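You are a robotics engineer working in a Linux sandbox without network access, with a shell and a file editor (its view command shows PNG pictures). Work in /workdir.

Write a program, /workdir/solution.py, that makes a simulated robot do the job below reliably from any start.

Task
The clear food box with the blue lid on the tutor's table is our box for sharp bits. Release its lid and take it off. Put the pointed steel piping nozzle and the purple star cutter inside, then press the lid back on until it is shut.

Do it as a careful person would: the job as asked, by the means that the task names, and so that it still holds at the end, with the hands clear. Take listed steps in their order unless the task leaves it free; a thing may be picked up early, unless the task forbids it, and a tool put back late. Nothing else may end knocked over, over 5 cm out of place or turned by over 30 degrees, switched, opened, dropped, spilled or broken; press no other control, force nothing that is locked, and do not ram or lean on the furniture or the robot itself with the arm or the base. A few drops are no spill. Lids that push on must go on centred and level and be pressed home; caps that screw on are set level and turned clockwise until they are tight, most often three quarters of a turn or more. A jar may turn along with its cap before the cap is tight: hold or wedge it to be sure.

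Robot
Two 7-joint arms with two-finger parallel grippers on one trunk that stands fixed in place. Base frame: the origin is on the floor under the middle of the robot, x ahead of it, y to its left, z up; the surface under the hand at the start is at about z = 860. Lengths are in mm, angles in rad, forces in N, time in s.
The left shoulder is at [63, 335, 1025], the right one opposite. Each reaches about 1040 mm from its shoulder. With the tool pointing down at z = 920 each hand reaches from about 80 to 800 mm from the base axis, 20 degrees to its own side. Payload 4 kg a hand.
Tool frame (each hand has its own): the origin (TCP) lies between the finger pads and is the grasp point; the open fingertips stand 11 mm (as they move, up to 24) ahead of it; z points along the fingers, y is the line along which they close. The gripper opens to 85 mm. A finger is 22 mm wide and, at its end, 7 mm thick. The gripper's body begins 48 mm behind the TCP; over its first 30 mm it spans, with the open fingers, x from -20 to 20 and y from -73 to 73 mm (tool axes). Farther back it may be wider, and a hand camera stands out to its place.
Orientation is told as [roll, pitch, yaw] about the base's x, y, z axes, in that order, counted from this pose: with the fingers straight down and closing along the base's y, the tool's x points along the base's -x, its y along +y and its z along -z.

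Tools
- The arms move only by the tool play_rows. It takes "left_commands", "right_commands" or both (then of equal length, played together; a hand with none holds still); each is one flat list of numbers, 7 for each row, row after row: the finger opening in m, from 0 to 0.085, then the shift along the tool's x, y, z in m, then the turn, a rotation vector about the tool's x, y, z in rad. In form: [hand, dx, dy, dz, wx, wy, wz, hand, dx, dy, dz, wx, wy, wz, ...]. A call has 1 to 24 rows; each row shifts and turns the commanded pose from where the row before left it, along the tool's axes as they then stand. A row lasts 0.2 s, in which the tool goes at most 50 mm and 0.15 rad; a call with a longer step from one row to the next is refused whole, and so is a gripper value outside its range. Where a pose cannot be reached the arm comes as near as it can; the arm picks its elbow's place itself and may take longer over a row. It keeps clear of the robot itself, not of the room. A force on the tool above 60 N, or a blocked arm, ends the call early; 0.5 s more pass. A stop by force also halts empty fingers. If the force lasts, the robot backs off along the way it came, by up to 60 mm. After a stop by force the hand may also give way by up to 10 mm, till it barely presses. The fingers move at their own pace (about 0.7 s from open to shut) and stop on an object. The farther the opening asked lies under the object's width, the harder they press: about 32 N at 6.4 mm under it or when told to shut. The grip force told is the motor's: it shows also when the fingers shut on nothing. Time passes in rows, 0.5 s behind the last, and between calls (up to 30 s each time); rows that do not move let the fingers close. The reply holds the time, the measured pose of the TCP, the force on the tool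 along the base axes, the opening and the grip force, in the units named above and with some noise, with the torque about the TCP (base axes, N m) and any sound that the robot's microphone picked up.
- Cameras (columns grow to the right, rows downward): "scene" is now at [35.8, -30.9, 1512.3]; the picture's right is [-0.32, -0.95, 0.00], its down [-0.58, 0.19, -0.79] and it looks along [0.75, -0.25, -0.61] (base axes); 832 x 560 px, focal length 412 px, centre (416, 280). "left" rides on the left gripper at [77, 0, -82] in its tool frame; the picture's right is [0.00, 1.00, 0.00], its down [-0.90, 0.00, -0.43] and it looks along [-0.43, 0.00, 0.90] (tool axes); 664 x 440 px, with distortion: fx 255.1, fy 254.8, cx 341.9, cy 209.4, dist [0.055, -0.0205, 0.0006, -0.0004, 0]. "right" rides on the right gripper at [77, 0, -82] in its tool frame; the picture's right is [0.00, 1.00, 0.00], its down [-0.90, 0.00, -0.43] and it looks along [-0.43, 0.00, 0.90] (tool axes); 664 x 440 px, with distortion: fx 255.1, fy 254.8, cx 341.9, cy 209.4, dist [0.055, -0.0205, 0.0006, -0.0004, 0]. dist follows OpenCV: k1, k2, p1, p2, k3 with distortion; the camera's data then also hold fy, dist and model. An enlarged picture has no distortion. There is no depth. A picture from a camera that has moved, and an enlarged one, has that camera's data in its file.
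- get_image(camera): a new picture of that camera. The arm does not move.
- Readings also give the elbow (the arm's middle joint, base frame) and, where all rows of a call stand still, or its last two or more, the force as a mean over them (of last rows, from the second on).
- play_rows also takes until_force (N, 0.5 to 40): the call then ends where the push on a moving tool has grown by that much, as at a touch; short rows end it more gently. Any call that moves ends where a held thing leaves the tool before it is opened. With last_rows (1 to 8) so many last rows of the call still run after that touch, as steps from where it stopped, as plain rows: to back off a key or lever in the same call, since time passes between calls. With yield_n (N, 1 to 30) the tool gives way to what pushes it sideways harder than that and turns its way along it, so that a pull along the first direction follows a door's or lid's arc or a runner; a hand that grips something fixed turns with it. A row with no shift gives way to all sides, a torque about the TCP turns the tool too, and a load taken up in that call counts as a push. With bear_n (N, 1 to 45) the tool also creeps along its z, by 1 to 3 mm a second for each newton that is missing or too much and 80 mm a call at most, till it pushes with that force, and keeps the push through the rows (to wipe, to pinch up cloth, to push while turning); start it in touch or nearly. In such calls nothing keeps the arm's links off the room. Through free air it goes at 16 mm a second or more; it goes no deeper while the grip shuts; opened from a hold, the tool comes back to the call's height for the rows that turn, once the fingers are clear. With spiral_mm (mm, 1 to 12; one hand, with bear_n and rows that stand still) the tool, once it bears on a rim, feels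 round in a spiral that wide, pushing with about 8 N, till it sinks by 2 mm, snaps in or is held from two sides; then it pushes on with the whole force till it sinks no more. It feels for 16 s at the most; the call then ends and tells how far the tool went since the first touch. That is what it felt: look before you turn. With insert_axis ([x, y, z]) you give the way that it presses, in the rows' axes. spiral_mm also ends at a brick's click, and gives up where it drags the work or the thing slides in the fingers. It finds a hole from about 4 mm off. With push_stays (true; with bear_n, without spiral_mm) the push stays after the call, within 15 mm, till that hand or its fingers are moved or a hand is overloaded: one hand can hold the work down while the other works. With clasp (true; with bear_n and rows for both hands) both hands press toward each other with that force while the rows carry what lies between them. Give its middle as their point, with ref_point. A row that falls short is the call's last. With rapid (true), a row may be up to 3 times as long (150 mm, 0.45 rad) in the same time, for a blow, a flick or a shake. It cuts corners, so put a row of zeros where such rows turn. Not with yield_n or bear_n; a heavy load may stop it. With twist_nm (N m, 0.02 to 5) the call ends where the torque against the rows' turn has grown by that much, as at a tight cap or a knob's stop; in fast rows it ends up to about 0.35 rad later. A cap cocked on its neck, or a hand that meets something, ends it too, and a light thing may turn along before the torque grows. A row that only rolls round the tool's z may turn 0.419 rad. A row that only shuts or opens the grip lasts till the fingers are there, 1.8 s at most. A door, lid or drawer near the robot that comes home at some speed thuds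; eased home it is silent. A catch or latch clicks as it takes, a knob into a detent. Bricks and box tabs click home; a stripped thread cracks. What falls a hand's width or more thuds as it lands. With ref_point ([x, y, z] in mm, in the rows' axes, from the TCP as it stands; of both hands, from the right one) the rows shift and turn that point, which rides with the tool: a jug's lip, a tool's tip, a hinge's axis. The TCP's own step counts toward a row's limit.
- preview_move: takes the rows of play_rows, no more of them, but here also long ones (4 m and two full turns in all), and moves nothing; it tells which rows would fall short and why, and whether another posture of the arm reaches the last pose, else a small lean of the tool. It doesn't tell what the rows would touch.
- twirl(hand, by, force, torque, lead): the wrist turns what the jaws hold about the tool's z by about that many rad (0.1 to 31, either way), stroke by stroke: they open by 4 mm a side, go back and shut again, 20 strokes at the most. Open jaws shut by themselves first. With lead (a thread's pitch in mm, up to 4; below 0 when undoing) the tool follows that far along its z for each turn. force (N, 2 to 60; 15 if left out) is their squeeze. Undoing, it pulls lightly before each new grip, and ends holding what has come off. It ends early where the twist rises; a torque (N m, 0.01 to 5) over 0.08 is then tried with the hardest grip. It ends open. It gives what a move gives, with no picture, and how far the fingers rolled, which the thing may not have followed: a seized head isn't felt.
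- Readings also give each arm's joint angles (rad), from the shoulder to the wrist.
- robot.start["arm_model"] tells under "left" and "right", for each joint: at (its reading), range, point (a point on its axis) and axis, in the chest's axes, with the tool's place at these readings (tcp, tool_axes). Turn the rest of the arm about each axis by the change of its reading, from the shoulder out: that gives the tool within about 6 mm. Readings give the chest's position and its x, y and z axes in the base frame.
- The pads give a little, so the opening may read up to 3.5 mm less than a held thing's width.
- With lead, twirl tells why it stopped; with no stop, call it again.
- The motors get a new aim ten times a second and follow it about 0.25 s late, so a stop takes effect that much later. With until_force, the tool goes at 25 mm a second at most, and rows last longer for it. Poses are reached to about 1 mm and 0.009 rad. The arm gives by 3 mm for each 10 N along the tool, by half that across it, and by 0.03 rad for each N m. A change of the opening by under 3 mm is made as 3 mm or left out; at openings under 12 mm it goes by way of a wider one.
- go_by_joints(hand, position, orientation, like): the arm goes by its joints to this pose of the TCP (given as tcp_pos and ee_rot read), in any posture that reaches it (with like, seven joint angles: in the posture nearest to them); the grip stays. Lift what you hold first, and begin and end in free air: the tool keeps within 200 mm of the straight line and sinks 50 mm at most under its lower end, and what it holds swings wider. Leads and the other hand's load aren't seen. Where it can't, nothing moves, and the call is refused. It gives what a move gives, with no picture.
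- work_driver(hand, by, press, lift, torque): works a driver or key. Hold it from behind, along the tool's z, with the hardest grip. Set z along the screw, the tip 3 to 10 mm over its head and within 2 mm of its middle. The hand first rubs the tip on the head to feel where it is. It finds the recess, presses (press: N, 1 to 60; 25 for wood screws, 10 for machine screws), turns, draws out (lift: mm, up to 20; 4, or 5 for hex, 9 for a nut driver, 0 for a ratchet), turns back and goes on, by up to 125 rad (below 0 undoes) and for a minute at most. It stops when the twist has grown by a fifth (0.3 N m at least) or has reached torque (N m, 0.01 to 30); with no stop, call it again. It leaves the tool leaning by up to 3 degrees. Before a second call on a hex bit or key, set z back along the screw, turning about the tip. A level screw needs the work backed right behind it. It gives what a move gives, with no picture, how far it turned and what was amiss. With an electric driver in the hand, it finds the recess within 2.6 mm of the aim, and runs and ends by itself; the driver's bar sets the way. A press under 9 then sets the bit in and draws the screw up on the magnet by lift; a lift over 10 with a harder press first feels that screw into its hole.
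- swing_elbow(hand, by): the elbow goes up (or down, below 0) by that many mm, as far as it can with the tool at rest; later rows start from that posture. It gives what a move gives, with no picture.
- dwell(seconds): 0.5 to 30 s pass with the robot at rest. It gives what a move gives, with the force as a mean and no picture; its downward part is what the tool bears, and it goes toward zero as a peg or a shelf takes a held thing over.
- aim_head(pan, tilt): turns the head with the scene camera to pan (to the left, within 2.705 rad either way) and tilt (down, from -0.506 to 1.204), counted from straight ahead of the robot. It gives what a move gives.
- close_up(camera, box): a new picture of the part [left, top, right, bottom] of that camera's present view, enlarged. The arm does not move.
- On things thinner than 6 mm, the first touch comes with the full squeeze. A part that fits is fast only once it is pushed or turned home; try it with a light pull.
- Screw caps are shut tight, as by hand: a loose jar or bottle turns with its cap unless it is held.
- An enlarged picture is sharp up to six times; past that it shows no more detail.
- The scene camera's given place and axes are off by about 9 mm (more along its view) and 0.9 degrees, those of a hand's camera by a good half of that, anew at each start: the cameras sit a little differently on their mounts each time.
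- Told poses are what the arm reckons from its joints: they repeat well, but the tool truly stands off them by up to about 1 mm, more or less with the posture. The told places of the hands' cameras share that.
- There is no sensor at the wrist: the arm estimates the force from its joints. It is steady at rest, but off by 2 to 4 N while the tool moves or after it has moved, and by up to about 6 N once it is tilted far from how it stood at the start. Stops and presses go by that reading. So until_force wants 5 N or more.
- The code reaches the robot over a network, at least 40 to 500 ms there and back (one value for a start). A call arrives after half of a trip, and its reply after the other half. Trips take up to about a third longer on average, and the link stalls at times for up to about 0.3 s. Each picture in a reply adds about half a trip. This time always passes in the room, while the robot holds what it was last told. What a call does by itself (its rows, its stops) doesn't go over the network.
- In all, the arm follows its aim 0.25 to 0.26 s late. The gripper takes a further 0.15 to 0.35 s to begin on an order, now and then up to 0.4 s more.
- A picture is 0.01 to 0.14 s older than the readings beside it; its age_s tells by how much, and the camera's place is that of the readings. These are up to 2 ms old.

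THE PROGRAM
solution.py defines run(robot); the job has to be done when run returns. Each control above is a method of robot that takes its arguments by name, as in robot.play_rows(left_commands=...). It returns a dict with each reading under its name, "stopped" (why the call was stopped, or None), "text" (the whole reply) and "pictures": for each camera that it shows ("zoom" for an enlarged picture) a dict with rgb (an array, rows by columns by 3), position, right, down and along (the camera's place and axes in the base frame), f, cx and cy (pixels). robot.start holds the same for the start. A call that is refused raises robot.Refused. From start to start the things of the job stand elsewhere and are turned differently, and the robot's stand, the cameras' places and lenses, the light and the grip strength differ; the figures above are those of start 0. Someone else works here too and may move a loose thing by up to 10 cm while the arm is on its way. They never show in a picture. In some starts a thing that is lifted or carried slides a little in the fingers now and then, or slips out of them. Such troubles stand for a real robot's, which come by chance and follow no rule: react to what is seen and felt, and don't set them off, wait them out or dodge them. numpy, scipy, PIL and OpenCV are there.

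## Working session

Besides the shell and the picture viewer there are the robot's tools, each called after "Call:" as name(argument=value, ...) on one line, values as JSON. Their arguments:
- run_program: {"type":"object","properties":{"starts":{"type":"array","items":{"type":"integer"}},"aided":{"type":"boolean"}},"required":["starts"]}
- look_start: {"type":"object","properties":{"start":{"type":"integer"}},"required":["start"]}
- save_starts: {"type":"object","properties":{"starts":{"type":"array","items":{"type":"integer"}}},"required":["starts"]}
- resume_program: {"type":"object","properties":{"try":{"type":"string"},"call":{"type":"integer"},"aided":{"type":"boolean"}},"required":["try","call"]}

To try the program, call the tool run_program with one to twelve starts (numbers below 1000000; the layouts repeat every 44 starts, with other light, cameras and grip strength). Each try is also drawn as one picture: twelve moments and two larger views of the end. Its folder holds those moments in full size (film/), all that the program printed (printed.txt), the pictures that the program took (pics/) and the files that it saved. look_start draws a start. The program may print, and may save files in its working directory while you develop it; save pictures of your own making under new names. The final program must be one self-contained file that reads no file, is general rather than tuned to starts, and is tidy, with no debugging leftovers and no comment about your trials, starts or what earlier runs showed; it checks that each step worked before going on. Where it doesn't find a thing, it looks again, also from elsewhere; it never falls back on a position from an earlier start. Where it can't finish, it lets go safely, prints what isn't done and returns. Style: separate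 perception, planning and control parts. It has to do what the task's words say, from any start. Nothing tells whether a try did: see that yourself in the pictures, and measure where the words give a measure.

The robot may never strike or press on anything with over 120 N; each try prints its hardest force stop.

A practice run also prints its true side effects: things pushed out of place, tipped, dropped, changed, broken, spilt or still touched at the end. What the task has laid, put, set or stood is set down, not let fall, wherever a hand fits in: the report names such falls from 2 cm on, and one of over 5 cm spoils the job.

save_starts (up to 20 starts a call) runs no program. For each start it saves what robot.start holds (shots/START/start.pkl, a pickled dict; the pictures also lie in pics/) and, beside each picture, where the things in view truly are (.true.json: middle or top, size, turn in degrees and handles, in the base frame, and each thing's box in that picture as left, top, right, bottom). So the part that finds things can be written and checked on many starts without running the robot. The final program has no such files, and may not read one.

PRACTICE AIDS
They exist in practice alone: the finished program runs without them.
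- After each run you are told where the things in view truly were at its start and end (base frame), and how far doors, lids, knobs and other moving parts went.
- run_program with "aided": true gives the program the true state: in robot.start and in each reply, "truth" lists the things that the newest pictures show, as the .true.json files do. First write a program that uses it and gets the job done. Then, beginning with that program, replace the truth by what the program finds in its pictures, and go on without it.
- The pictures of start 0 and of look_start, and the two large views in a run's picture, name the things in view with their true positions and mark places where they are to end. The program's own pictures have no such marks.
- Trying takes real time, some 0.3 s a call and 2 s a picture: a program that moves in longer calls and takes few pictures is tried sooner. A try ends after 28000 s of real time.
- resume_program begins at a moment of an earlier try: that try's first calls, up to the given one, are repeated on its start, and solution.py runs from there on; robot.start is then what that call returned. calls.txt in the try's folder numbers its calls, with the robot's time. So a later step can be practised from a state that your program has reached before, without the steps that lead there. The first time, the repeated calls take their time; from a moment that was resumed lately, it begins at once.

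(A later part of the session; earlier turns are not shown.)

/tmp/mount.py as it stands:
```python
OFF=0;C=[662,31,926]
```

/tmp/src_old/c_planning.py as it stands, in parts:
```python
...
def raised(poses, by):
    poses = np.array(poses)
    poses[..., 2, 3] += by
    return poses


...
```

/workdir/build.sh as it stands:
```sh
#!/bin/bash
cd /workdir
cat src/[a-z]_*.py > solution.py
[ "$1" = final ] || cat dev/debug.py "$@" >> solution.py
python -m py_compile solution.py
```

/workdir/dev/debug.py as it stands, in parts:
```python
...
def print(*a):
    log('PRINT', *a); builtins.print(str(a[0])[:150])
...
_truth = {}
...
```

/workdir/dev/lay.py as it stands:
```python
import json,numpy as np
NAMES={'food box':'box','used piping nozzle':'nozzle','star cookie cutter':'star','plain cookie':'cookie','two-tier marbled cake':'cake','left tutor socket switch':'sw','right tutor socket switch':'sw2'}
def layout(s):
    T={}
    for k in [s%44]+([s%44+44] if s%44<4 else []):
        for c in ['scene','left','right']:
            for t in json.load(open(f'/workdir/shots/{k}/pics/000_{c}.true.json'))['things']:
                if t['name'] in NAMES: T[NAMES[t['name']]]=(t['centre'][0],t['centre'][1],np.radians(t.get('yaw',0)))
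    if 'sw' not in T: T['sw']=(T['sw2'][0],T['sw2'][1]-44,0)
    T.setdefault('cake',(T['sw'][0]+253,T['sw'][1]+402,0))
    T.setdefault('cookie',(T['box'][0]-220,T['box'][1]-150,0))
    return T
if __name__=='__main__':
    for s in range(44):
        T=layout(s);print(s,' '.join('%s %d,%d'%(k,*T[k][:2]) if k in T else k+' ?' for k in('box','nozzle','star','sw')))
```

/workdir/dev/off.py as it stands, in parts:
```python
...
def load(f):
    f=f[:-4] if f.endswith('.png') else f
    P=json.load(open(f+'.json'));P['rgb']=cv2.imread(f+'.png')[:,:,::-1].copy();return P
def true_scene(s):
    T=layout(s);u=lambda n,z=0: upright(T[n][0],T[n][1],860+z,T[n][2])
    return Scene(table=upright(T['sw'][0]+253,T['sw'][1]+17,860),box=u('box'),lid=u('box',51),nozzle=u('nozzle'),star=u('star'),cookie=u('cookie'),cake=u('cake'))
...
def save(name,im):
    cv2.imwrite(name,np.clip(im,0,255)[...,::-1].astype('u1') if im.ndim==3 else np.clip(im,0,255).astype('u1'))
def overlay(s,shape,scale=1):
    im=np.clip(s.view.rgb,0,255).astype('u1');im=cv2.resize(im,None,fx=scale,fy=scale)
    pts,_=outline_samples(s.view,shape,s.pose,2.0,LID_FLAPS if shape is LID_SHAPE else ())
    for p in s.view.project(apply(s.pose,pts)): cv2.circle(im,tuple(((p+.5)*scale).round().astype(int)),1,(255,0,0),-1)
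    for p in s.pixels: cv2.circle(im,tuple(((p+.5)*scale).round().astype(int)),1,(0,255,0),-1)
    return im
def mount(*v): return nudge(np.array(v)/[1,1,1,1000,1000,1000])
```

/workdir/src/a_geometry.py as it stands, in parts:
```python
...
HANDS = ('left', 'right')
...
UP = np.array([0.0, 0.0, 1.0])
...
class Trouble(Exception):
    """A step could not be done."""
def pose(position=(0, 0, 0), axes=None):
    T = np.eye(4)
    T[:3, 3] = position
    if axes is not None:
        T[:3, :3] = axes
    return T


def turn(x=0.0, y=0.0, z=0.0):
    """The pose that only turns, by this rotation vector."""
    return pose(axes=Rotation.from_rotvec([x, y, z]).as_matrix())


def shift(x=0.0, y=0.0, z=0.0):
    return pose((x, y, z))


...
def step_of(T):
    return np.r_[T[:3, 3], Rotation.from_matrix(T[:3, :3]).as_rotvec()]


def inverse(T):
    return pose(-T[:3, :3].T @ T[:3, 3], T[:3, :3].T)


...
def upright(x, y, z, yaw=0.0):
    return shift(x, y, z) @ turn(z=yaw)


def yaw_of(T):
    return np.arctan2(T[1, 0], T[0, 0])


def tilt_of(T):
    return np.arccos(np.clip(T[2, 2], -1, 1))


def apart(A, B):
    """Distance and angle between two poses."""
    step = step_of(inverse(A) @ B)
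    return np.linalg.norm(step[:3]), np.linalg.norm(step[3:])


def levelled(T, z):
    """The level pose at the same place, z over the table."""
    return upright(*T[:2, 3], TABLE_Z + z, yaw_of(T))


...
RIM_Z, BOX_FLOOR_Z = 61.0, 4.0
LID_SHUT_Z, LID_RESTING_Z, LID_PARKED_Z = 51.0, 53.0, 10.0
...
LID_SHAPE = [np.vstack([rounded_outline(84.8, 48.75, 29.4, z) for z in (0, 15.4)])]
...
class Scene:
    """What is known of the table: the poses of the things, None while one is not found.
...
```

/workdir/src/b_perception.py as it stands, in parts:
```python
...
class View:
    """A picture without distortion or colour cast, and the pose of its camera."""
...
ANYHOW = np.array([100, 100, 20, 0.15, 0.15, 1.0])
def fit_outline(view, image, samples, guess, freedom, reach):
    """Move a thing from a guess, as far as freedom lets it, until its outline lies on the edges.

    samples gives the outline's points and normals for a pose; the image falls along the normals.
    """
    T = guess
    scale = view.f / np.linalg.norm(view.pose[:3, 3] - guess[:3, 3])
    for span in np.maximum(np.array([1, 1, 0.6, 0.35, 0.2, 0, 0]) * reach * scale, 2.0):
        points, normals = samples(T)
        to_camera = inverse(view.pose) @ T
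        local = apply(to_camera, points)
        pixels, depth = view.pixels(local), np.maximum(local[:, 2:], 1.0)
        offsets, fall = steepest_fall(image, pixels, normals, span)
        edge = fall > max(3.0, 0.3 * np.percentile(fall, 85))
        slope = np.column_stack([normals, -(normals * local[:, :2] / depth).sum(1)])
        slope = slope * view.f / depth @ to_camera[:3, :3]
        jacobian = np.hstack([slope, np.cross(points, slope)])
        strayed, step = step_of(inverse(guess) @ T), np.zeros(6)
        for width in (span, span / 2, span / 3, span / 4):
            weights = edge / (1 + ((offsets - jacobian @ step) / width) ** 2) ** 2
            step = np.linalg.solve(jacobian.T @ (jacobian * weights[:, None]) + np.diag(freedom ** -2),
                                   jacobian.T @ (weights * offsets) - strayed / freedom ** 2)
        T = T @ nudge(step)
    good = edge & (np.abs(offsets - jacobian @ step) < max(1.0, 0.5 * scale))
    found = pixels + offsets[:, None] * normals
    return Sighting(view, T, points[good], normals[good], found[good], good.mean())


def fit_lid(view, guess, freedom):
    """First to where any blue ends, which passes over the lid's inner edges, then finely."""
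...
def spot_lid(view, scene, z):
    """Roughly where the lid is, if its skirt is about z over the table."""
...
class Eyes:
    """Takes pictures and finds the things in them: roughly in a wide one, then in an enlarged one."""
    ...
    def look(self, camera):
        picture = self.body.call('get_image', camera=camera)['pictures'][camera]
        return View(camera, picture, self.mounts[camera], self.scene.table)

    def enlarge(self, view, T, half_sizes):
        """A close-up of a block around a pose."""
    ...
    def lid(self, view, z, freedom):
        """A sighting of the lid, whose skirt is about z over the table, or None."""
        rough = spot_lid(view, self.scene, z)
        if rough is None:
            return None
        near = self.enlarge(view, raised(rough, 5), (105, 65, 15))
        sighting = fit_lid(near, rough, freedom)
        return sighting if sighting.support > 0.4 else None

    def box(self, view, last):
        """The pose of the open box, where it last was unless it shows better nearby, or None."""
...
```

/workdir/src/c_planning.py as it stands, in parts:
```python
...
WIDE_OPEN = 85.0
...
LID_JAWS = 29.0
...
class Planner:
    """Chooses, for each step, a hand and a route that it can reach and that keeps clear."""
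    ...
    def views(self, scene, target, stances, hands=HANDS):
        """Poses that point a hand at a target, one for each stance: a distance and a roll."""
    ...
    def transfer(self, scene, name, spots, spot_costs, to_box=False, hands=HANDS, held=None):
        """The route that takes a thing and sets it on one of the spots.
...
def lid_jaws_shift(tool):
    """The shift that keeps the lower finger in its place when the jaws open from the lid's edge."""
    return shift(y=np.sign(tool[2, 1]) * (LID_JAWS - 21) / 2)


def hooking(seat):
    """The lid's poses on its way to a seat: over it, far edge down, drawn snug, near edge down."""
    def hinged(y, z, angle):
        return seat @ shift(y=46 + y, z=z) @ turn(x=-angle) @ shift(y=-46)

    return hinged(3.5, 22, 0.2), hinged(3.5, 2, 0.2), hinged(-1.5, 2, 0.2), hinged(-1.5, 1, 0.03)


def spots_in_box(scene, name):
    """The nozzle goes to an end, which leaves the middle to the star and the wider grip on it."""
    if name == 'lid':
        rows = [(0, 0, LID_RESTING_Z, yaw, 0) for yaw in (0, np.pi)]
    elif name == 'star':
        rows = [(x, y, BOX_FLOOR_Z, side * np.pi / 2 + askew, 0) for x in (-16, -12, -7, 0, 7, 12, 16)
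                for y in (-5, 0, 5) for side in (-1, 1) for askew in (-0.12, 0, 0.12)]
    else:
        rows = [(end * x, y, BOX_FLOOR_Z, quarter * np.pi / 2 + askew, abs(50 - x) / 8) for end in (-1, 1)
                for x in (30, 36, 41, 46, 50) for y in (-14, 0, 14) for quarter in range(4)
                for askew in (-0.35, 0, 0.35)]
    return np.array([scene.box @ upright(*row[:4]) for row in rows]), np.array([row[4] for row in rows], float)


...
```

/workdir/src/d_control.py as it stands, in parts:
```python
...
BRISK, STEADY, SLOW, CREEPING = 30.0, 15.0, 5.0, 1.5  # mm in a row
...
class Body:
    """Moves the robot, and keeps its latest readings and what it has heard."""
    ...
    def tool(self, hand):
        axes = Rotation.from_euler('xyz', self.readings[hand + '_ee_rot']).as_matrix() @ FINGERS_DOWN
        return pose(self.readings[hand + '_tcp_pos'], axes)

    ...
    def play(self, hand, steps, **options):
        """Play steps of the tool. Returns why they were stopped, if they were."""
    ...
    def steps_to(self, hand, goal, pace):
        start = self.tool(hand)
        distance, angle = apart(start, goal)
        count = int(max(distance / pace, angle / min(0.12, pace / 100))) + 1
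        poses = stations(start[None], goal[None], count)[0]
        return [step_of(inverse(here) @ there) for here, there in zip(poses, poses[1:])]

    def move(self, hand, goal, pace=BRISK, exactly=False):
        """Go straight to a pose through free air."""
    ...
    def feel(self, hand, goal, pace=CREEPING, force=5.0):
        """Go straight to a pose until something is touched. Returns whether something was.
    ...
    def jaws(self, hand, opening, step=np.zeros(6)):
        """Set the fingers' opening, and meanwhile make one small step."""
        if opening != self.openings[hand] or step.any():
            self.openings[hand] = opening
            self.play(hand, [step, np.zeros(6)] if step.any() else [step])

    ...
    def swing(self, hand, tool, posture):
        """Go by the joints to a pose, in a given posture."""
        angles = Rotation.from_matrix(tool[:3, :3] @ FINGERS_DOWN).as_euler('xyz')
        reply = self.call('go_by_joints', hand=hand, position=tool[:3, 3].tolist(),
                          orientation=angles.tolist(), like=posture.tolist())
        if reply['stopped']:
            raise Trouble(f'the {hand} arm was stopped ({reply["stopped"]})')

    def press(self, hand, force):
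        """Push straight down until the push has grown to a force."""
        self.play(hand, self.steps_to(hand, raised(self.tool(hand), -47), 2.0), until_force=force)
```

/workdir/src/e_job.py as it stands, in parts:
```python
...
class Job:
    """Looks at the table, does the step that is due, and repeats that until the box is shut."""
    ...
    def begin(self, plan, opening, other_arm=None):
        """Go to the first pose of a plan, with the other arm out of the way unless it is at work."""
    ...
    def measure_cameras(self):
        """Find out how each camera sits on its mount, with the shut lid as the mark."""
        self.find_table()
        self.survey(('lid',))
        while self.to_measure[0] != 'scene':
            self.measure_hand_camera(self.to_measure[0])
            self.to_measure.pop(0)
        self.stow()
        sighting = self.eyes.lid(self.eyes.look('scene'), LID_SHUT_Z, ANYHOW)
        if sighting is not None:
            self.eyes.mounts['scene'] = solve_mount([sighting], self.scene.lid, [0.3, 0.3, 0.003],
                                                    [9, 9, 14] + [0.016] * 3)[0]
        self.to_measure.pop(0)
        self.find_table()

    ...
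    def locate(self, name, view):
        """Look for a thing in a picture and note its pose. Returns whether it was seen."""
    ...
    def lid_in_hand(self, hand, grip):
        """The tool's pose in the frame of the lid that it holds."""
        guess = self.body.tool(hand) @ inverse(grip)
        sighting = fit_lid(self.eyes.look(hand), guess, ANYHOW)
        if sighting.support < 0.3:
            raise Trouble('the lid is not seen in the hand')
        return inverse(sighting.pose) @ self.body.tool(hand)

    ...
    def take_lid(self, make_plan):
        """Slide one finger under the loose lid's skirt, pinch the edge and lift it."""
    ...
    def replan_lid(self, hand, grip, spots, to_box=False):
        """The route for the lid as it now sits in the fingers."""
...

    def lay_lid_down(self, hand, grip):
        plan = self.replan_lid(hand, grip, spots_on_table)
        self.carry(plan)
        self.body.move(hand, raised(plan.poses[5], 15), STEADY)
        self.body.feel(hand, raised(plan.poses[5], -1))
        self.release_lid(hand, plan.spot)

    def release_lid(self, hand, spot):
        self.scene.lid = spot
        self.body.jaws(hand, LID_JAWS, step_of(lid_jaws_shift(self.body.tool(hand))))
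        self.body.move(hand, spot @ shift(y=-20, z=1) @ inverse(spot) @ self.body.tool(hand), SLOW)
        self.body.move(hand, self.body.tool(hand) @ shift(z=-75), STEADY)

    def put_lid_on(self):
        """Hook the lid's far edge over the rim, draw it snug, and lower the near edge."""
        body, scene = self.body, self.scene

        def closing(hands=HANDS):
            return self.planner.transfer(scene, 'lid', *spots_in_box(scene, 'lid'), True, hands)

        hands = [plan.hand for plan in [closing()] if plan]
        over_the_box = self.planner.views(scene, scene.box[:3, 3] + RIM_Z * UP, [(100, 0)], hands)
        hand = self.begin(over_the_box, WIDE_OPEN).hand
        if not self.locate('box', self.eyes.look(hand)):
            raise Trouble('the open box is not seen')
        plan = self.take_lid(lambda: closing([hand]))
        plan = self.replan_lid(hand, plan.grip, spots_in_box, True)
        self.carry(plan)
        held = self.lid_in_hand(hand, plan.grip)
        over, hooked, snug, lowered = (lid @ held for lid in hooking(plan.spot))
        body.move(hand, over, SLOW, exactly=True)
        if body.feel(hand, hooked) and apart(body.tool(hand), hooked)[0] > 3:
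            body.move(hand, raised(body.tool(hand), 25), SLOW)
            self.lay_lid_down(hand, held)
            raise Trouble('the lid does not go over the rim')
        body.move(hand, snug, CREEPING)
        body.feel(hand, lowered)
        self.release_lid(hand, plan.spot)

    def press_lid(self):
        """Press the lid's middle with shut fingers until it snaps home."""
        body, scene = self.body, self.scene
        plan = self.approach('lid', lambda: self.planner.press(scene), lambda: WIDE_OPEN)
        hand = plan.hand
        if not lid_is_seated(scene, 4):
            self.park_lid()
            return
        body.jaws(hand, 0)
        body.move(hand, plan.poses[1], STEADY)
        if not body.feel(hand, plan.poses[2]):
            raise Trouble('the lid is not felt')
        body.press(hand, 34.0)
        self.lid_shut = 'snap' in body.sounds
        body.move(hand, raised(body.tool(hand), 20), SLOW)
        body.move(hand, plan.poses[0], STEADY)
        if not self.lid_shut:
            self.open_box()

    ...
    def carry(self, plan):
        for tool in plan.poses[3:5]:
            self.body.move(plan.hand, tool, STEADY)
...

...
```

```bash
cd /workdir && python - <<'E'
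p='src/c_planning.py'; s=open(p).read()
a=s.index("def hooking(seat):"); b=s.index("def spots_in_box")
s=s[:a]+'''def hooking(seat):
    """The lid's poses on its way to a seat: over it, far edge down, drawn snug, near edge lowered.

    The near edge stays so high that the finger under it does not touch the box.
    """
    def hinged(y, z, angle):
        return seat @ shift(y=46 + y, z=z) @ turn(x=-angle) @ shift(y=-46)

    return hinged(6, 22, 0.25), hinged(6, 2, 0.25), hinged(-4, 2, 0.25), hinged(-5, 1.5, 0.17)


'''+s[b:]
open(p,'w').write(s)

p='src/e_job.py'; s=open(p).read()
a=s.index("    def lay_lid_down(self"); b=s.index("    def press_lid(self")
s=s[:a]+'''    def lay_lid_down(self, hand, grip):
        body, plan = self.body, self.replan_lid(hand, grip, spots_on_table)
        self.carry(plan)
        body.move(hand, raised(plan.poses[5], 15), STEADY)
        body.feel(hand, raised(plan.poses[5], -1))
        body.jaws(hand, LID_JAWS, step_of(lid_jaws_shift(body.tool(hand))))
        self.leave_lid(hand, plan.spot)

    def leave_lid(self, hand, spot):
        """Draw the lower finger out from under the lid's skirt."""
        self.scene.lid = spot
        self.body.move(hand, spot @ shift(y=-20, z=1) @ inverse(spot) @ self.body.tool(hand), 2 * CREEPING)
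        self.body.move(hand, self.body.tool(hand) @ shift(z=-75), STEADY)

    def put_lid_on(self):
        scene = self.scene

        def closing(hands=HANDS):
            return self.planner.transfer(scene, 'lid', *spots_in_box(scene, 'lid'), True, hands)

        hands = [plan.hand for plan in [closing()] if plan]
        over_the_box = self.planner.views(scene, scene.box[:3, 3] + RIM_Z * UP, [(100, 0)], hands)
        hand = self.begin(over_the_box, WIDE_OPEN).hand
        if not self.locate('box', self.eyes.look(hand)):
            raise Trouble('the open box is not seen')
        self.hook_lid(hand, self.take_lid(lambda: closing([hand])).grip)

    def hook_lid(self, hand, grip):
        """Hook the lid's far edge over the rim, draw it snug, and let the near edge sink."""
        body, plan = self.body, self.replan_lid(hand, grip, spots_in_box, True)
        self.carry(plan)
        held = self.lid_in_hand(hand, plan.grip)
        for aside in (0, 2.5, -2.5):
            over, hooked, snug, lowered = (lid @ held for lid in hooking(plan.spot @ shift(x=aside)))
            body.move(hand, over, SLOW, exactly=True)
            if not body.feel(hand, hooked) or apart(body.tool(hand), hooked)[0] < 3:
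                break
            body.move(hand, raised(body.tool(hand), 15), SLOW)
        else:
            self.lay_lid_down(hand, held)
            raise Trouble('the lid does not go over the rim')
        body.move(hand, snug, CREEPING)
        body.move(hand, lowered, CREEPING)
        body.jaws(hand, LID_JAWS)
        self.leave_lid(hand, plan.spot)

'''+s[b:]
# lid from the last pose as well
s=s.replace("sighting = self.eyes.lid(self.eyes.look('scene'), LID_SHUT_Z, ANYHOW)","sighting = self.eyes.lid(self.eyes.look('scene'), LID_SHUT_Z, ANYHOW)")
open(p,'w').write(s)

p='src/b_perception.py'; s=open(p).read()
s=s.replace('''        rough = spot_lid(view, self.scene, z)
        if rough is None:
            return None
        near = self.enlarge(view, raised(rough, 5), (105, 65, 15))
        sighting = fit_lid(near, rough, freedom)
        return sighting if sighting.support > 0.4 else None
''','''        guesses = [T for T in (self.scene.lid, spot_lid(view, self.scene, z)) if T is not None]
        if not guesses:
            return None
        rough = max((fit_lid(view, guess, freedom) for guess in guesses), key=lambda fit: fit.support).pose
        sighting = fit_lid(self.enlarge(view, raised(rough, 5), (105, 65, 15)), rough, freedom)
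        return sighting if sighting.support > 0.5 else None
''')
s=s.replace("np.maximum(np.array([1, 1, 0.6, 0.35, 0.2, 0, 0]) * reach * scale, 2.0):","np.maximum(np.array([1, 1, 0.6, 0.35, 0.2, 0, 0]) * reach * scale, max(2.0, 1.5 * scale)):")
s=s.replace("< max(1.0, 0.5 * scale))","< max(1.0, scale))")
open(p,'w').write(s)
E
cat > /tmp/exp.py <<'E'
_rng=np.random.default_rng(1)
_n=[0]
_hooking=hooking
def press_lid(self):
    scene,body=self.scene,self.body
    _n[0]+=1
    if _n[0]>7: self.lid_shut=True; return
    def again():
        return self.planner.transfer(scene,'lid',*spots_in_box(scene,'lid'),True)
    scene.box=levelled(scene.lid,0)
    plan=self.take_lid(again)
    self.hook_lid(plan.hand,plan.grip)
Job.press_lid=press_lid
_leave=Job.leave_lid
def leave(self,hand,spot):
    _leave(self,hand,spot)
    if spot[2,3]>900:
        self.eyes.look(hand); builtins.print(_n[0],_truth['box'][:2],_truth['lid'][:3])
Job.leave_lid=leave
def put_in(self,name): self.boxed.add(name)
Job.put_in=put_in
ATTEMPTS=16
E
./build.sh /tmp/exp.py
```

```text
(no output)
```

Call:
run_program(starts=[7,3,2,8], aided=true)

```text
start 7: the program ran to its end; ended at 743 s after 408 calls; force stops 0; side effects: none; picture: runs/026_start7/film.png
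truly, at the start (base frame, mm): food box middle [663.0, 30.0, 890.0], turned 90.0 degrees; used piping nozzle middle [387.0, 168.0, 881.0], turned 98.0 degrees; star cookie cutter middle [554.0, -207.0, 870.0], turned -24.0 degrees; right tutor socket switch middle [272.0, 127.0, 931.0], turned to -7.0 degrees (shut -7.0, open 7.0); left tutor socket switch middle [272.0, 83.0, 931.0], turned to -7.0 degrees (shut -7.0, open 7.0); plain cookie middle [443.0, -120.0, 864.0], turned 90.0 degrees; lid middle [663.0, 30.0, 919.0], turned 90.0 degrees
truly, at the end (base frame, mm): food box middle [647.0, 31.0, 890.0], turned 92.0 degrees; used piping nozzle middle [387.0, 168.0, 881.0], turned 98.0 degrees; star cookie cutter middle [554.0, -207.0, 870.0], turned -24.0 degrees; lid middle [649.0, 31.0, 926.0], turned 92.0 degrees; plain cookie middle [443.0, -120.0, 864.0], turned 90.0 degrees; left tutor socket switch middle [272.0, 83.0, 931.0], turned to -7.0 degrees (shut -7.0, open 7.0); right tutor socket switch middle [272.0, 127.0, 931.0], turned to -7.0 degrees (shut -7.0, open 7.0); two-tier marbled cake middle [525.0, 485.0, 991.0], turned 90.0 degrees
truly, parts that move: right tutor socket switch turns from -7 (shut) to 7 (open) degrees: -7 at the start, -7 to -7 on the way, -7 at the end; left tutor socket switch turns from -7 (shut) to 7 (open) degrees: -7 at the start, -7 to -7 on the way, -7 at the end
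0 ([656.0, 31.0, 890.0], 90.0) ([658.0, 31.0, 926.0], 90.0, 9)
Trouble: the table is not felt.
Trouble: no hand has a free route.
0 ([649.0, 30.0, 890.0], 91.0) ([651.0, 30.0, 926.0], 91.0, 9)
0 ([642.0, 30.0, 890.0], 91.0) ([643.0, 30.0, 921.0], 91.0, 0)
Trouble: the right fingers shut to 0 mm instead of 20.
2 ([645.0, 32.0, 890.0], 92.0) ([647.0, 31.0, 926.0], 92.0, 9)
Trouble: the right fingers shut to 0 mm instead of 20.
Trouble while letting go: the right hand lost what it held.
Trouble: the right fingers shut to 0 mm instead of 20.
2 ([647.0, 31.0, 890.0], 92.0) ([649.0, 31.0, 926.0], 92.0, 9)
Not done: the lid is not shut.

start 3: the program ran to its end; ended at 491 s after 292 calls; force stops 0; side effects: none; picture: runs/026_start3/film.png
truly, at the start (base frame, mm): food box middle [630.0, -152.0, 890.0], turned 90.0 degrees; used piping nozzle middle [665.0, 157.0, 881.0], turned 55.0 degrees; star cookie cutter middle [427.0, -219.0, 870.0], turned -2.0 degrees; left tutor socket switch middle [272.0, 83.0, 931.0], turned to -7.0 degrees (shut -7.0, open 7.0); right tutor socket switch middle [272.0, 127.0, 931.0], turned to -7.0 degrees (shut -7.0, open 7.0); plain cookie middle [410.0, -302.0, 864.0], turned 90.0 degrees; lid middle [630.0, -152.0, 919.0], turned 90.0 degrees
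truly, at the end (base frame, mm): food box middle [620.0, -151.0, 890.0], turned 89.0 degrees; used piping nozzle middle [665.0, 157.0, 881.0], turned 55.0 degrees; star cookie cutter middle [427.0, -219.0, 870.0], turned -2.0 degrees; lid middle [770.0, -151.0, 868.0], turned 94.0 degrees; plain cookie middle [410.0, -302.0, 864.0], turned 90.0 degrees; left tutor socket switch middle [272.0, 83.0, 931.0], turned to -7.0 degrees (shut -7.0, open 7.0); right tutor socket switch middle [272.0, 127.0, 931.0], turned to -7.0 degrees (shut -7.0, open 7.0)
truly, parts that move: left tutor socket switch turns from -7 (shut) to 7 (open) degrees: -7 at the start, -7 to -7 on the way, -7 at the end; right tutor socket switch turns from -7 (shut) to 7 (open) degrees: -7 at the start, -7 to -7 on the way, -7 at the end
0 ([623.0, -151.0, 890.0], 89.0) ([626.0, -152.0, 926.0], 89.0, 9)
Trouble: no hand has a free route.
Trouble: no hand has a free route.
Trouble: the table is not felt.
0 ([619.0, -152.0, 890.0], 89.0) ([621.0, -152.0, 926.0], 89.0, 9)
Trouble: no hand has a free route.
Trouble: no hand has a free route.
Trouble: the left hand does not see the lid.
Trouble: the left hand lost what it held.
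Trouble: no hand has a free route.
Trouble: no hand has a free route.
Trouble: no hand has a free route.
Not done: the lid is not shut.

start 2: the program ran to its end; ended at 299 s after 192 calls; force stops 0; side effects: none; picture: runs/026_start2/film.png
truly, at the start (base frame, mm): food box middle [680.0, 108.0, 890.0], turned 90.0 degrees; used piping nozzle middle [580.0, 285.0, 881.0], turned 30.0 degrees; star cookie cutter middle [633.0, -285.0, 870.0], turned -44.0 degrees; right tutor socket switch middle [322.0, 127.0, 931.0], turned to -7.0 degrees (shut -7.0, open 7.0); left tutor socket switch middle [322.0, 83.0, 931.0], turned to -7.0 degrees (shut -7.0, open 7.0); plain cookie middle [460.0, -42.0, 864.0], turned 90.0 degrees; lid middle [680.0, 108.0, 919.0], turned 90.0 degrees
truly, at the end (base frame, mm): food box middle [675.0, 109.0, 890.0], turned 90.0 degrees; used piping nozzle middle [580.0, 285.0, 881.0], turned 30.0 degrees; star cookie cutter middle [633.0, -285.0, 870.0], turned -44.0 degrees; two-tier marbled cake middle [575.0, 485.0, 991.0], turned 90.0 degrees
truly, parts that move: right tutor socket switch turns from -7 (shut) to 7 (open) degrees: -7 at the start, -7 to -7 on the way, -7 at the end; left tutor socket switch turns from -7 (shut) to 7 (open) degrees: -7 at the start, -7 to -7 on the way, -7 at the end
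0 ([674.0, 109.0, 890.0], 90.0) ([677.0, 109.0, 926.0], 90.0, 9)
Trouble: the right hand lost what it held.
Trouble: the left fingers shut to 0 mm instead of 20.
Trouble: no hand has a free route.
Trouble: no hand has a free route.
Trouble: no hand has a free route.
Trouble: no hand has a free route.
Trouble: no hand has a free route.
Trouble: no hand has a free route.
Trouble: no hand has a free route.
Trouble: no hand has a free route.
Trouble: no hand has a free route.
Trouble: no hand has a free route.
Not done: the lid is not shut.

start 8: the program ran to its end; ended at 860 s after 460 calls; force stops 0; side effects: none; picture: runs/026_start8/film.png
truly, at the start (base frame, mm): food box middle [680.0, 126.0, 890.0], turned 90.0 degrees; used piping nozzle middle [549.0, 104.0, 881.0], turned 86.0 degrees; star cookie cutter middle [606.0, -107.0, 870.0], turned 13.0 degrees; right tutor socket switch middle [322.0, 127.0, 931.0], turned to -7.0 degrees (shut -7.0, open 7.0); left tutor socket switch middle [322.0, 83.0, 931.0], turned to -7.0 degrees (shut -7.0, open 7.0); plain cookie middle [460.0, -24.0, 864.0], turned 90.0 degrees; two-tier marbled cake middle [575.0, 485.0, 991.0], turned 90.0 degrees; lid middle [680.0, 126.0, 919.0], turned 90.0 degrees
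truly, at the end (base frame, mm): food box middle [650.0, 123.0, 890.0], turned 90.0 degrees; used piping nozzle middle [549.0, 104.0, 881.0], turned 86.0 degrees; star cookie cutter middle [606.0, -107.0, 870.0], turned 13.0 degrees; lid middle [762.0, -182.0, 878.0], turned 90.0 degrees; plain cookie middle [460.0, -24.0, 864.0], turned 90.0 degrees; two-tier marbled cake middle [575.0, 485.0, 991.0], turned 90.0 degrees; left tutor socket switch middle [322.0, 83.0, 931.0], turned to -7.0 degrees (shut -7.0, open 7.0); right tutor socket switch middle [322.0, 127.0, 931.0], turned to -7.0 degrees (shut -7.0, open 7.0)
truly, parts that move: right tutor socket switch turns from -7 (shut) to 7 (open) degrees: -7 at the start, -7 to -7 on the way, -7 at the end; left tutor socket switch turns from -7 (shut) to 7 (open) degrees: -7 at the start, -7 to -7 on the way, -7 at the end
Trouble: the left hand lost what it held.
0 ([672.0, 125.0, 890.0], 90.0) ([675.0, 125.0, 926.0], 90.0, 9)
Trouble: the right hand lost what it held.
0 ([669.0, 125.0, 890.0], 94.0) ([677.0, 125.0, 928.0], 91.0, 11)
0 ([662.0, 125.0, 890.0], 93.0) ([666.0, 125.0, 926.0], 93.0, 9)
0 ([656.0, 124.0, 890.0], 92.0) ([659.0, 124.0, 926.0], 92.0, 9)
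Trouble: the table is not felt.
0 ([649.0, 123.0, 890.0], 90.0) ([652.0, 124.0, 926.0], 90.0, 9)
Not done: the lid is not shut.
```

```bash
cd /workdir && for s in 2 3 7 8; do grep 'PRINT\|>> survey' runs/026_start$s/log.txt | head -0; awk '/leave|hook/{print}' runs/026_start$s/log.txt | head -2; grep -n '>> survey\|>> park_lid\|>> put_lid_on' runs/026_start$s/log.txt | head -6 | tr '\n' ' '; echo; done; cat > /tmp/exp.py <<'E'
def run(robot):
    body=Body(robot); P=Planner(robot.start,body.posture)
    S=Scene(table=upright(525,122,860)); eyes=Eyes(body,S)
    S.lid=upright(C[0]+OFF,C[1],C[2]-6,np.radians(90)); S.box=levelled(S.lid,0)
    plan=P.press(S); hand=plan.hand
    body.jaws(hand,0)
    body.swing(hand,plan.poses[0],plan.postures[0])
    body.move(hand,plan.poses[1],STEADY)
    body.feel(hand,raised(plan.poses[2],-10))
    for f in (6,8,12,25):
        body.play(hand,body.steps_to(hand,shift(x=-47*PULL,z=-47)@body.tool(hand),2.0),until_force=f); eyes.look(hand)
        builtins.print(f,body.tool(hand)[:3,3],body.readings[hand+'_contact_force'],body.sounds,_truth.get('box')[:3],_truth.get('lid')[:3])
    body.move(hand,raised(body.tool(hand),30),SLOW); eyes.look(hand)
    builtins.print(_truth.get('box'),_truth.get('lid'))
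E
echo "OFF=-10;PULL=0.0;C=[676,109,926]" > /tmp/mount.py; ./build.sh /tmp/mount.py /tmp/exp.py
```

```text
4:  18.5 >> survey #5 36:  71.8 >> survey #39 77: 144.3 >> survey #74 85: 144.3 >> survey #80 92: 144.3 >> survey #85 97: 144.3 >> put_lid_on #89 
5:  19.1 >> survey #6 36:  67.9 >> survey #38 77: 135.0 >> survey #73 85: 135.0 >> survey #79 92: 135.0 >> survey #84 97: 135.0 >> put_lid_on #88 
4:  18.8 >> survey #5 35:  72.9 >> survey #38 78: 152.7 >> survey #75 86: 152.7 >> survey #81 93: 152.7 >> survey #86 98: 152.7 >> put_lid_on #90 
4:  18.8 >> survey #5 37:  76.8 >> survey #39 79: 157.8 >> survey #75 87: 157.8 >> survey #81 94: 157.8 >> survey #86 99: 157.8 >> put_lid_on #90 
```

```bash
cd /workdir && for s in 2 3 7 8; do grep '>> survey\|>> park_lid\|>> put_lid_on' runs/026_start$s/log.txt | sed -n 6,9p | tr '\n' ' '; echo; done; grep -v 'go_b\|fit ' runs/026_start2/log.txt | cut -c1-170 | awk '/put_lid_on/{f=1} f' | sed -n 14,32p
```

```text
 144.3 >> put_lid_on #89  213.9 >> survey #123  213.9 >> park_lid #125  243.6 >> survey #138 
 135.0 >> put_lid_on #88  199.6 >> survey #122  199.6 >> park_lid #124  216.0 >> survey #130 
 152.7 >> put_lid_on #90  225.2 >> survey #123  225.2 >> park_lid #125  266.0 >> survey #144 
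 157.8 >> put_lid_on #90  229.5 >> survey #122  229.5 >> park_lid #124  272.0 >> survey #144 
 180.3    #105 play l 1  [607.3, -109.0, 892.3] [-0.969, -0.001, 1.571] F [-1.0, 1.4, 1.8] gap 29.2  
 183.8    #106 play l 14  [627.8, -109.4, 892.0] [-0.97, -0.002, 1.582] F [0.4, 0.5, 0.7] gap 29.2  
 185.5    #107 play l 1  [627.7, -109.4, 893.0] [-0.97, 0.0, 1.58] F [0.3, 0.8, -0.1] gap 20.4  
 186.7    #108 play l 3  [627.6, -109.1, 904.9] [-0.969, 0.0, 1.581] F [0.2, 0.0, -2.4] gap 20.4  
 186.7  =  in hand [-0.4  1.  -2.9 -2.8  0.2 -0. ] (688.4 -108.0 882.3 y-89.4 t2.9) ([687.0, -108.0, 891.0], 91.0, 3, 187)
 188.7    #110 play l 5  [627.1, -109.2, 966.9] [-0.969, 0.0, 1.579] F [0.4, -1.2, -1.4] gap 20.4  
 192.3    #111 play l 15  [618.8, 108.3, 963.7] [-1.018, 0.0, 1.578] F [0.9, -0.3, -0.7] gap 20.4  
 192.3  =  in hand [-0.3 -0.   0.2  0.3 -0.2  0.1] (680.6 109.4 944.3 y-89.5 t0.2) ([679.0, 110.0, 953.0], 90.0, 0, 192)
 194.4    #113 play l 6  [633.6, 107.1, 980.5] [-0.766, 0.002, 1.571] F [-0.4, 1.5, 1.0] gap 20.4  
 195.3    #114 play l 1  [632.4, 108.6, 979.9] [-0.768, 0.0, 1.571] F [0.0, 1.0, 0.9] gap 20.4  
 198.5    #115 play l 13 {'until_force': 5.0} [633.3, 106.7, 961.4] [-0.768, 0.0, 1.571] F [1.1, -0.1, 1.1] gap 20.4  
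 200.6    #116 play l 7  [623.5, 108.3, 960.9] [-0.759, 0.002, 1.571] F [0.8, -2.2, -1.7] gap 20.4  
 202.6    #117 play l 7  [618.5, 108.0, 951.9] [-0.848, 0.003, 1.563] F [2.2, -1.5, -0.2] gap 20.4  
 203.9    #118 play l 1  [618.4, 108.2, 951.8] [-0.848, 0.002, 1.563] F [2.2, -1.5, 0.0] gap 29.2  
 205.9    #119 play l 7  [598.9, 107.4, 952.2] [-0.848, 0.003, 1.563] F [1.0, 1.2, -1.4] gap 29.2  
 207.6    #120 play l 5  [542.2, 107.5, 1001.7] [-0.85, 0.004, 1.562] F [0.8, 0.0, 0.1] gap 29.2  
 213.9 >> survey #123
 213.9  =  lid scene (673.7 111.7 917.0 y-90.5 t8.8)  truth ([677.0, 109.0, 926.0], 90.0, 9, 208)
 213.9 >> park_lid #125
```

Call:
resume_program(try="026_start2", call=125, aided=true)

```text
start 2: the program ran to its end; ended at 239 s after 15 calls; force stops 0; side effects: none; picture: runs/027_start2/film.png
truly, at the start (base frame, mm): food box middle [680.0, 108.0, 890.0], turned 90.0 degrees; used piping nozzle middle [580.0, 285.0, 881.0], turned 30.0 degrees; star cookie cutter middle [633.0, -285.0, 870.0], turned -44.0 degrees; right tutor socket switch middle [322.0, 127.0, 931.0], turned to -7.0 degrees (shut -7.0, open 7.0); left tutor socket switch middle [322.0, 83.0, 931.0], turned to -7.0 degrees (shut -7.0, open 7.0); plain cookie middle [460.0, -42.0, 864.0], turned 90.0 degrees; lid middle [680.0, 108.0, 919.0], turned 90.0 degrees
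truly, at the end (base frame, mm): food box middle [675.0, 109.0, 890.0], turned 90.0 degrees; used piping nozzle middle [580.0, 285.0, 881.0], turned 30.0 degrees; star cookie cutter middle [633.0, -285.0, 870.0], turned -44.0 degrees; lid middle [677.0, 109.0, 926.0], turned 90.0 degrees; plain cookie middle [460.0, -42.0, 864.0], turned 90.0 degrees; right tutor socket switch middle [322.0, 127.0, 931.0], turned to -7.0 degrees (shut -7.0, open 7.0); left tutor socket switch middle [322.0, 83.0, 931.0], turned to -7.0 degrees (shut -7.0, open 7.0); two-tier marbled cake middle [575.0, 485.0, 991.0], turned 90.0 degrees
truly, parts that move: right tutor socket switch turns from -7 (shut) to 7 (open) degrees: -7 at the start, -7 to -7 on the way, -7 at the end; left tutor socket switch turns from -7 (shut) to 7 (open) degrees: -7 at the start, -7 to -7 on the way, -7 at the end
6 [662.2 110.8 958.7] [0.8, 0.8, 1.5] [] ([674.0, 109.0, 890.0], 90.0, 0) ([677.0, 109.0, 926.0], 90.0, 9)
8 [662.6 110.7 958.7] [1.1, 0.0, 1.4] [] ([675.0, 109.0, 890.0], 90.0, 0) ([677.0, 109.0, 926.0], 90.0, 9)
12 [662.7 110.4 958.8] [0.8, -0.1, 2.3] [] ([675.0, 109.0, 890.0], 90.0, 0) ([677.0, 109.0, 926.0], 90.0, 9)
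25 [663.4 110.1 958.7] [1.4, -0.7, 2.2] [] ([675.0, 109.0, 890.0], 90.0, 0) ([678.0, 109.0, 926.0], 90.0, 9)
([675.0, 109.0, 890.0], 90.0, 0, 239) ([677.0, 109.0, 926.0], 90.0, 9, 239)
```

```bash
cd /workdir && echo "OFF=5;PULL=0.45;C=[676,109,926]" > /tmp/mount.py; ./build.sh /tmp/mount.py /tmp/exp.py
```

```text
(no output)
```

Call:
resume_program(try="026_start2", call=125, aided=true)

```text
start 2: the program ran to its end; ended at 240 s after 15 calls; force stops 0; side effects: none; picture: runs/028_start2/film.png
truly, at the start (base frame, mm): food box middle [680.0, 108.0, 890.0], turned 90.0 degrees; used piping nozzle middle [580.0, 285.0, 881.0], turned 30.0 degrees; star cookie cutter middle [633.0, -285.0, 870.0], turned -44.0 degrees; right tutor socket switch middle [322.0, 127.0, 931.0], turned to -7.0 degrees (shut -7.0, open 7.0); left tutor socket switch middle [322.0, 83.0, 931.0], turned to -7.0 degrees (shut -7.0, open 7.0); plain cookie middle [460.0, -42.0, 864.0], turned 90.0 degrees; lid middle [680.0, 108.0, 919.0], turned 90.0 degrees
truly, at the end (base frame, mm): food box middle [670.0, 110.0, 890.0], turned 90.0 degrees; used piping nozzle middle [580.0, 285.0, 881.0], turned 30.0 degrees; star cookie cutter middle [633.0, -285.0, 870.0], turned -44.0 degrees; lid middle [675.0, 110.0, 926.0], turned 90.0 degrees; plain cookie middle [460.0, -42.0, 864.0], turned 90.0 degrees; right tutor socket switch middle [322.0, 127.0, 931.0], turned to -7.0 degrees (shut -7.0, open 7.0); left tutor socket switch middle [322.0, 83.0, 931.0], turned to -7.0 degrees (shut -7.0, open 7.0); two-tier marbled cake middle [575.0, 485.0, 991.0], turned 90.0 degrees
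truly, parts that move: right tutor socket switch turns from -7 (shut) to 7 (open) degrees: -7 at the start, -7 to -7 on the way, -7 at the end; left tutor socket switch turns from -7 (shut) to 7 (open) degrees: -7 at the start, -7 to -7 on the way, -7 at the end
6 [674.6 114.1 956.9] [1.0, 1.4, 0.5] [] ([674.0, 109.0, 890.0], 90.0, 0) ([676.0, 109.0, 926.0], 90.0, 9)
8 [674.  113.9 957. ] [0.5, 0.7, 1.7] [] ([673.0, 109.0, 890.0], 90.0, 0) ([676.0, 109.0, 926.0], 90.0, 9)
12 [674.1 114.  956.9] [-0.4, -0.1, 2.8] [] ([671.0, 109.0, 890.0], 90.0, 0) ([676.0, 109.0, 926.0], 90.0, 9)
25 [672.2 114.4 956.6] [-0.5, -0.8, 2.9] [] ([670.0, 110.0, 890.0], 90.0, 0) ([675.0, 109.0, 925.0], 90.0, 10)
([670.0, 110.0, 890.0], 90.0, 0, 239) ([675.0, 110.0, 926.0], 90.0, 10, 239)
```

```bash
cd /workdir && for s in 2 3 8; do echo == $s; grep -v 'go_b\|fit ' runs/026_start$s/log.txt | grep -B3 -A0 'lost what' | cut -c1-215; done; echo; for s in 2 3; do grep -v 'go_b\|fit \|play' runs/026_start$s/log.txt | grep -B5 'no hand' | cut -c1-150 | head -14; done
```

```text
== 2
 227.8    #132 play r 1  [600.2, 112.6, 956.6] [0.817, -0.01, -1.588] F [-0.8, -1.9, -1.0] gap 29.2  
 231.6    #133 play r 15  [619.5, 111.6, 948.8] [0.824, -0.011, -1.59] F [-1.6, -1.4, 0.1] gap 29.2  
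 232.8    #134 play r 1  [619.5, 111.4, 948.5] [0.824, -0.002, -1.59] F [-0.7, -1.3, -0.6] gap 0.0 STOP stopped in row 1 (right hand): the held thing left the tool; the commanded pose is now the 
 232.8 PRINT Trouble: the right hand lost what it held.
== 3
 431.6    #257 play l 1  [549.0, -152.3, 959.0] [-0.778, -0.012, 1.567] F [0.5, -0.4, -1.4] gap 28.9  
 435.2    #258 play l 15  [569.1, -152.4, 949.3] [-0.778, -0.003, 1.569] F [-0.4, -2.7, -2.8] gap 28.9  
 436.4    #259 play l 1  [569.2, -152.3, 949.2] [-0.778, -0.003, 1.569] F [-0.7, 0.0, -1.7] gap 0.0 STOP stopped in row 1 (left hand): the held thing left the tool; the commanded pose is now the  
 436.4 PRINT Trouble: the left hand lost what it held.
== 8
 217.2    #116 play l 14 {'until_force': 5.0} [631.6, 125.4, 969.3] [-0.773, 0.031, 1.562] F [0.8, 0.3, 1.4] gap 18.4 STOP stopped in row 13 (left hand): the force on the tool changed by as much as was asked; the  
 218.7    #117 play l 4 {'until_force': 5.0} [631.3, 125.3, 966.5] [-0.777, 0.024, 1.562] F [1.6, 1.1, 4.6] gap 18.4  
 219.8    #118 play l 7  [626.5, 125.7, 961.8] [-0.759, 0.033, 1.553] F [1.0, 0.7, 0.7] gap 0.0 STOP stopped in row 3 (left hand): the held thing left the tool; the commanded pose is now the  
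 219.8 PRINT Trouble: the left hand lost what it held.
--
 366.8    #197 play r 22  [698.0, -177.6, 965.3] [0.983, 0.004, -1.588] F [0.3, -2.1, -0.9] gap 20.0  
 368.4    #198 play r 4  [698.7, -179.6, 905.2] [0.979, 0.002, -1.581] F [0.9, -3.1, 0.8] gap 20.0  
 370.2    #199 play r 11 {'until_force': 5.0} [698.5, -178.9, 896.1] [0.979, 0.002, -1.581] F [1.2, -2.0, 1.1] gap 0.0 STOP stopped in row 7 (right hand): the held thing left the tool; the commanded pose is now the 
 370.2 PRINT Trouble: the right hand lost what it held.

 259.9 >> let_go #148
 269.4 >> survey #152
 269.4  =  lid scene (793.7 104.1 870.0 y-90.7 t0.0)  truth ([807.0, 101.0, 868.0], 90.0, 180, 264)
 269.4  =  box scene (625.6 112.2 860.0 y89.2 t0.0)  truth ([675.0, 109.0, 890.0], 90.0, 0, 269)
 269.4 >> put_lid_on #156
 269.4 PRINT Trouble: no hand has a free route.
 269.4 >> let_go #156
 269.4 >> survey #156
 269.4  =  lid scene (793.7 104.0 870.0 y-90.7 t0.0)  truth ([807.0, 101.0, 868.0], 90.0, 180, 264)
 269.4  =  box scene (625.6 112.2 860.0 y89.2 t0.0)  truth ([675.0, 109.0, 890.0], 90.0, 0, 269)
 269.4 >> put_lid_on #160
 269.4 PRINT Trouble: no hand has a free route.
 269.4 >> let_go #160
 269.4 >> survey #160
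 199.6  =  lid scene (624.0 -151.2 916.9 y-91.2 t8.8)  truth ([626.0, -152.0, 926.0], 89.0, 9, 194)
 199.6 >> park_lid #124
 199.6 >> take_lid #124
 207.6  -  plan left cost 2.0 (528.0 31.2 870.0 y-51.1 t0.0) [0.87, 0.68, -0.5, 1.45, 1.26, 1.14, -0.26] [0.89, 0.67, -0.46, 1.45, 1.24, 1.13, -0.25]
 207.6  =  lid left (591.6 -180.6 945.0 y-96.1 t13.4)  truth ([626.0, -152.0, 926.0], 89.0, 9, 208)
 208.9 PRINT Trouble: no hand has a free route.
--
 216.0  =  lid scene (624.1 -151.2 916.9 y-91.2 t8.7)  truth ([626.0, -152.0, 926.0], 89.0, 9, 209)
 216.0 >> park_lid #132
 216.0 >> take_lid #132
 224.0  -  plan left cost 2.0 (528.0 31.2 870.0 y-51.1 t0.0) [0.87, 0.68, -0.5, 1.45, 1.26, 1.14, -0.26] [0.88, 0.67, -0.47, 1.45, 1.24, 1.13, -0.25]
 224.0  =  lid left (590.7 -179.9 945.6 y-97.7 t13.9)  truth ([626.0, -152.0, 926.0], 89.0, 9, 224)
 225.3 PRINT Trouble: no hand has a free route.
--
```

```bash
cd /workdir && grep -v 'go_b' runs/026_start8/log.txt | cut -c1-170 | awk '/put_lid_on/{f=1} f' | sed -n 8,26p; grep 'mount\|fit lid' runs/026_start3/log.txt | cut -c1-80 | grep 'mount\| 207\| 224'; grep -n 'get_image\|close_up' runs/026_start3/calls.txt | sed -n '/^12[0-9]:/p'; ls runs/026_start3/pics | grep 'png' | sed -n 55,72p | tr '\n' ' '
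```

```text
 186.6  -  plan left cost 2.6 (680.9 125.2 913.0 y-89.3 t0.0) [0.8, 0.97, -0.5, 1.25, 1.59, 1.11, -0.36] [0.81, 0.96, -0.46, 1.25, 1.57, 1.09, -0.36]
 186.6       fit lid [0.56, 0.82, 0.75]
 186.6  =  lid left (758.0 -180.8 870.0 y-89.8 t0.0)  truth ([758.0, -180.0, 878.0], 90.0, 0, 187)
 189.3    #101 play l 5  [679.9, -181.2, 898.4] [-0.97, 0.002, 1.571] F [1.1, -1.0, 0.6] gap 29.6  
 190.3    #102 play l 1  [681.1, -181.2, 898.4] [-0.97, 0.002, 1.58] F [1.9, -0.6, 0.5] gap 29.6  
 193.3    #103 play l 13 {'until_force': 5.0} [680.3, -180.7, 891.5] [-0.97, -0.007, 1.579] F [1.6, 0.2, 1.8] gap 29.2 STOP stopped in row 12 (left hand): the force on th
 195.4    #104 play l 6 {'until_force': 5.0} [680.8, -181.6, 891.5] [-0.975, -0.003, 1.573] F [0.8, 0.0, 2.4] gap 29.2 STOP stopped in row 6 (left hand): the force on the
 196.3    #105 play l 1  [679.7, -180.4, 891.4] [-0.967, 0.005, 1.573] F [2.2, -0.1, 2.1] gap 29.2  
 197.3    #106 play l 1  [680.3, -181.3, 891.7] [-0.972, -0.002, 1.58] F [1.6, 0.4, 0.9] gap 29.6  
 200.8    #107 play l 14  [701.7, -181.2, 893.7] [-0.972, -0.002, 1.571] F [0.8, -0.8, 0.6] gap 29.6  
 202.3    #108 play l 1  [701.8, -181.2, 893.8] [-0.972, 0.0, 1.571] F [0.8, -0.8, 0.7] gap 20.4  
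 203.6    #109 play l 3  [701.5, -181.1, 905.9] [-0.972, 0.0, 1.571] F [1.7, -0.1, -0.5] gap 20.4  
 203.6  =  in hand [-0.3  1.5 -3.5 -2.4  0.2  0.2] (762.9 -180.8 883.0 y-89.8 t2.3) ([762.0, -179.0, 891.0], 90.0, 3, 204)
 205.8    #111 play l 5  [701.4, -180.5, 966.6] [-0.972, 0.0, 1.571] F [1.9, 0.1, 0.4] gap 20.4  
 210.9    #112 play l 22  [617.6, 124.5, 964.8] [-1.009, 0.002, 1.579] F [0.4, -0.8, 0.3] gap 20.4  
 210.9  =  in hand [-1.4  2.  -1.8 -0.4  1.2  1.7] (681.8 126.7 942.3 y-87.7 t1.4) ([679.0, 127.0, 953.0], 91.0, 1, 211)
 212.9    #114 play l 5  [631.3, 125.4, 983.9] [-0.77, 0.035, 1.555] F [-0.6, -0.7, -0.9] gap 20.0  
 213.8    #115 play l 1  [631.0, 125.8, 983.4] [-0.77, 0.033, 1.555] F [-0.5, -0.6, -0.8] gap 18.4  
 217.2    #116 play l 14 {'until_force': 5.0} [631.6, 125.4, 969.3] [-0.773, 0.031, 1.562] F [0.8, 0.3, 1.4] gap 18.4 STOP stopped in row 13 (left hand): the force on the
  40.0  =  mount [ 2.   6.   1.6  4.3  2.1 -7.4] (631.2 -152.0 911.0 y90.2 t0.0)
  62.8  =  mount [ 2.8 -6.4 -4.9 -2.   1.   1.3] (629.3 -151.3 911.0 y89.6 t0.0)
  66.1  =  mount [ -6.2   7.9   6.8   6.1  11.  -19. ] (629.3 -151.3 911.0 y89.7
 207.6       fit lid [0.52, 0.44, 0.54]
 224.0       fit lid [0.58, 0.47, 0.56]
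120:120 194.0 s get_image
123:123 199.7 s get_image
124:124 200.3 s close_up
127:127 207.7 s get_image
150_left.png 155_scene.png 156_zoom.png 159_left.png 164_scene.png 165_zoom.png 168_left.png 169_zoom.png 176_left.png 187_scene.png 188_zoom.png 189_zoom.png 190_zoom.png 194_left.png 195_zoom.png 200_left.png 201_zoom.png 211_scene.png 
```

```bash
cd /workdir && cat > /tmp/t.py <<'E'
exec(open('/workdir/dev/off.py').read())
S=true_scene(3)
ims=[]
prior=upright(624,-151.2,916.9,np.radians(-91.2))@turn(x=-0.153)
v=View('left',load('runs/026_start3/pics/159_left'),mount(2,6,1.6,4.3,2.1,-7.4),S.table)
for g in (prior,spot_lid(v,S,50)):
    s=fit_lid(v,g,ANYHOW);print(s.support,s.pose[:3,3],np.degrees(yaw_of(s.pose)),np.degrees(tilt_of(s.pose)))
    ims.append(overlay(s,LID_SHAPE,2)[50:750,350:950])
save('/tmp/m.png',np.hstack(ims))
E
python /tmp/t.py
```

```text
0.5679012345679012 [ 590.79 -180.07  945.57] -97.39877403146866 13.728642923832533
0.5743801652892562 [ 590.91 -180.04  945.57] 82.78404773111707 13.510699183859831
```

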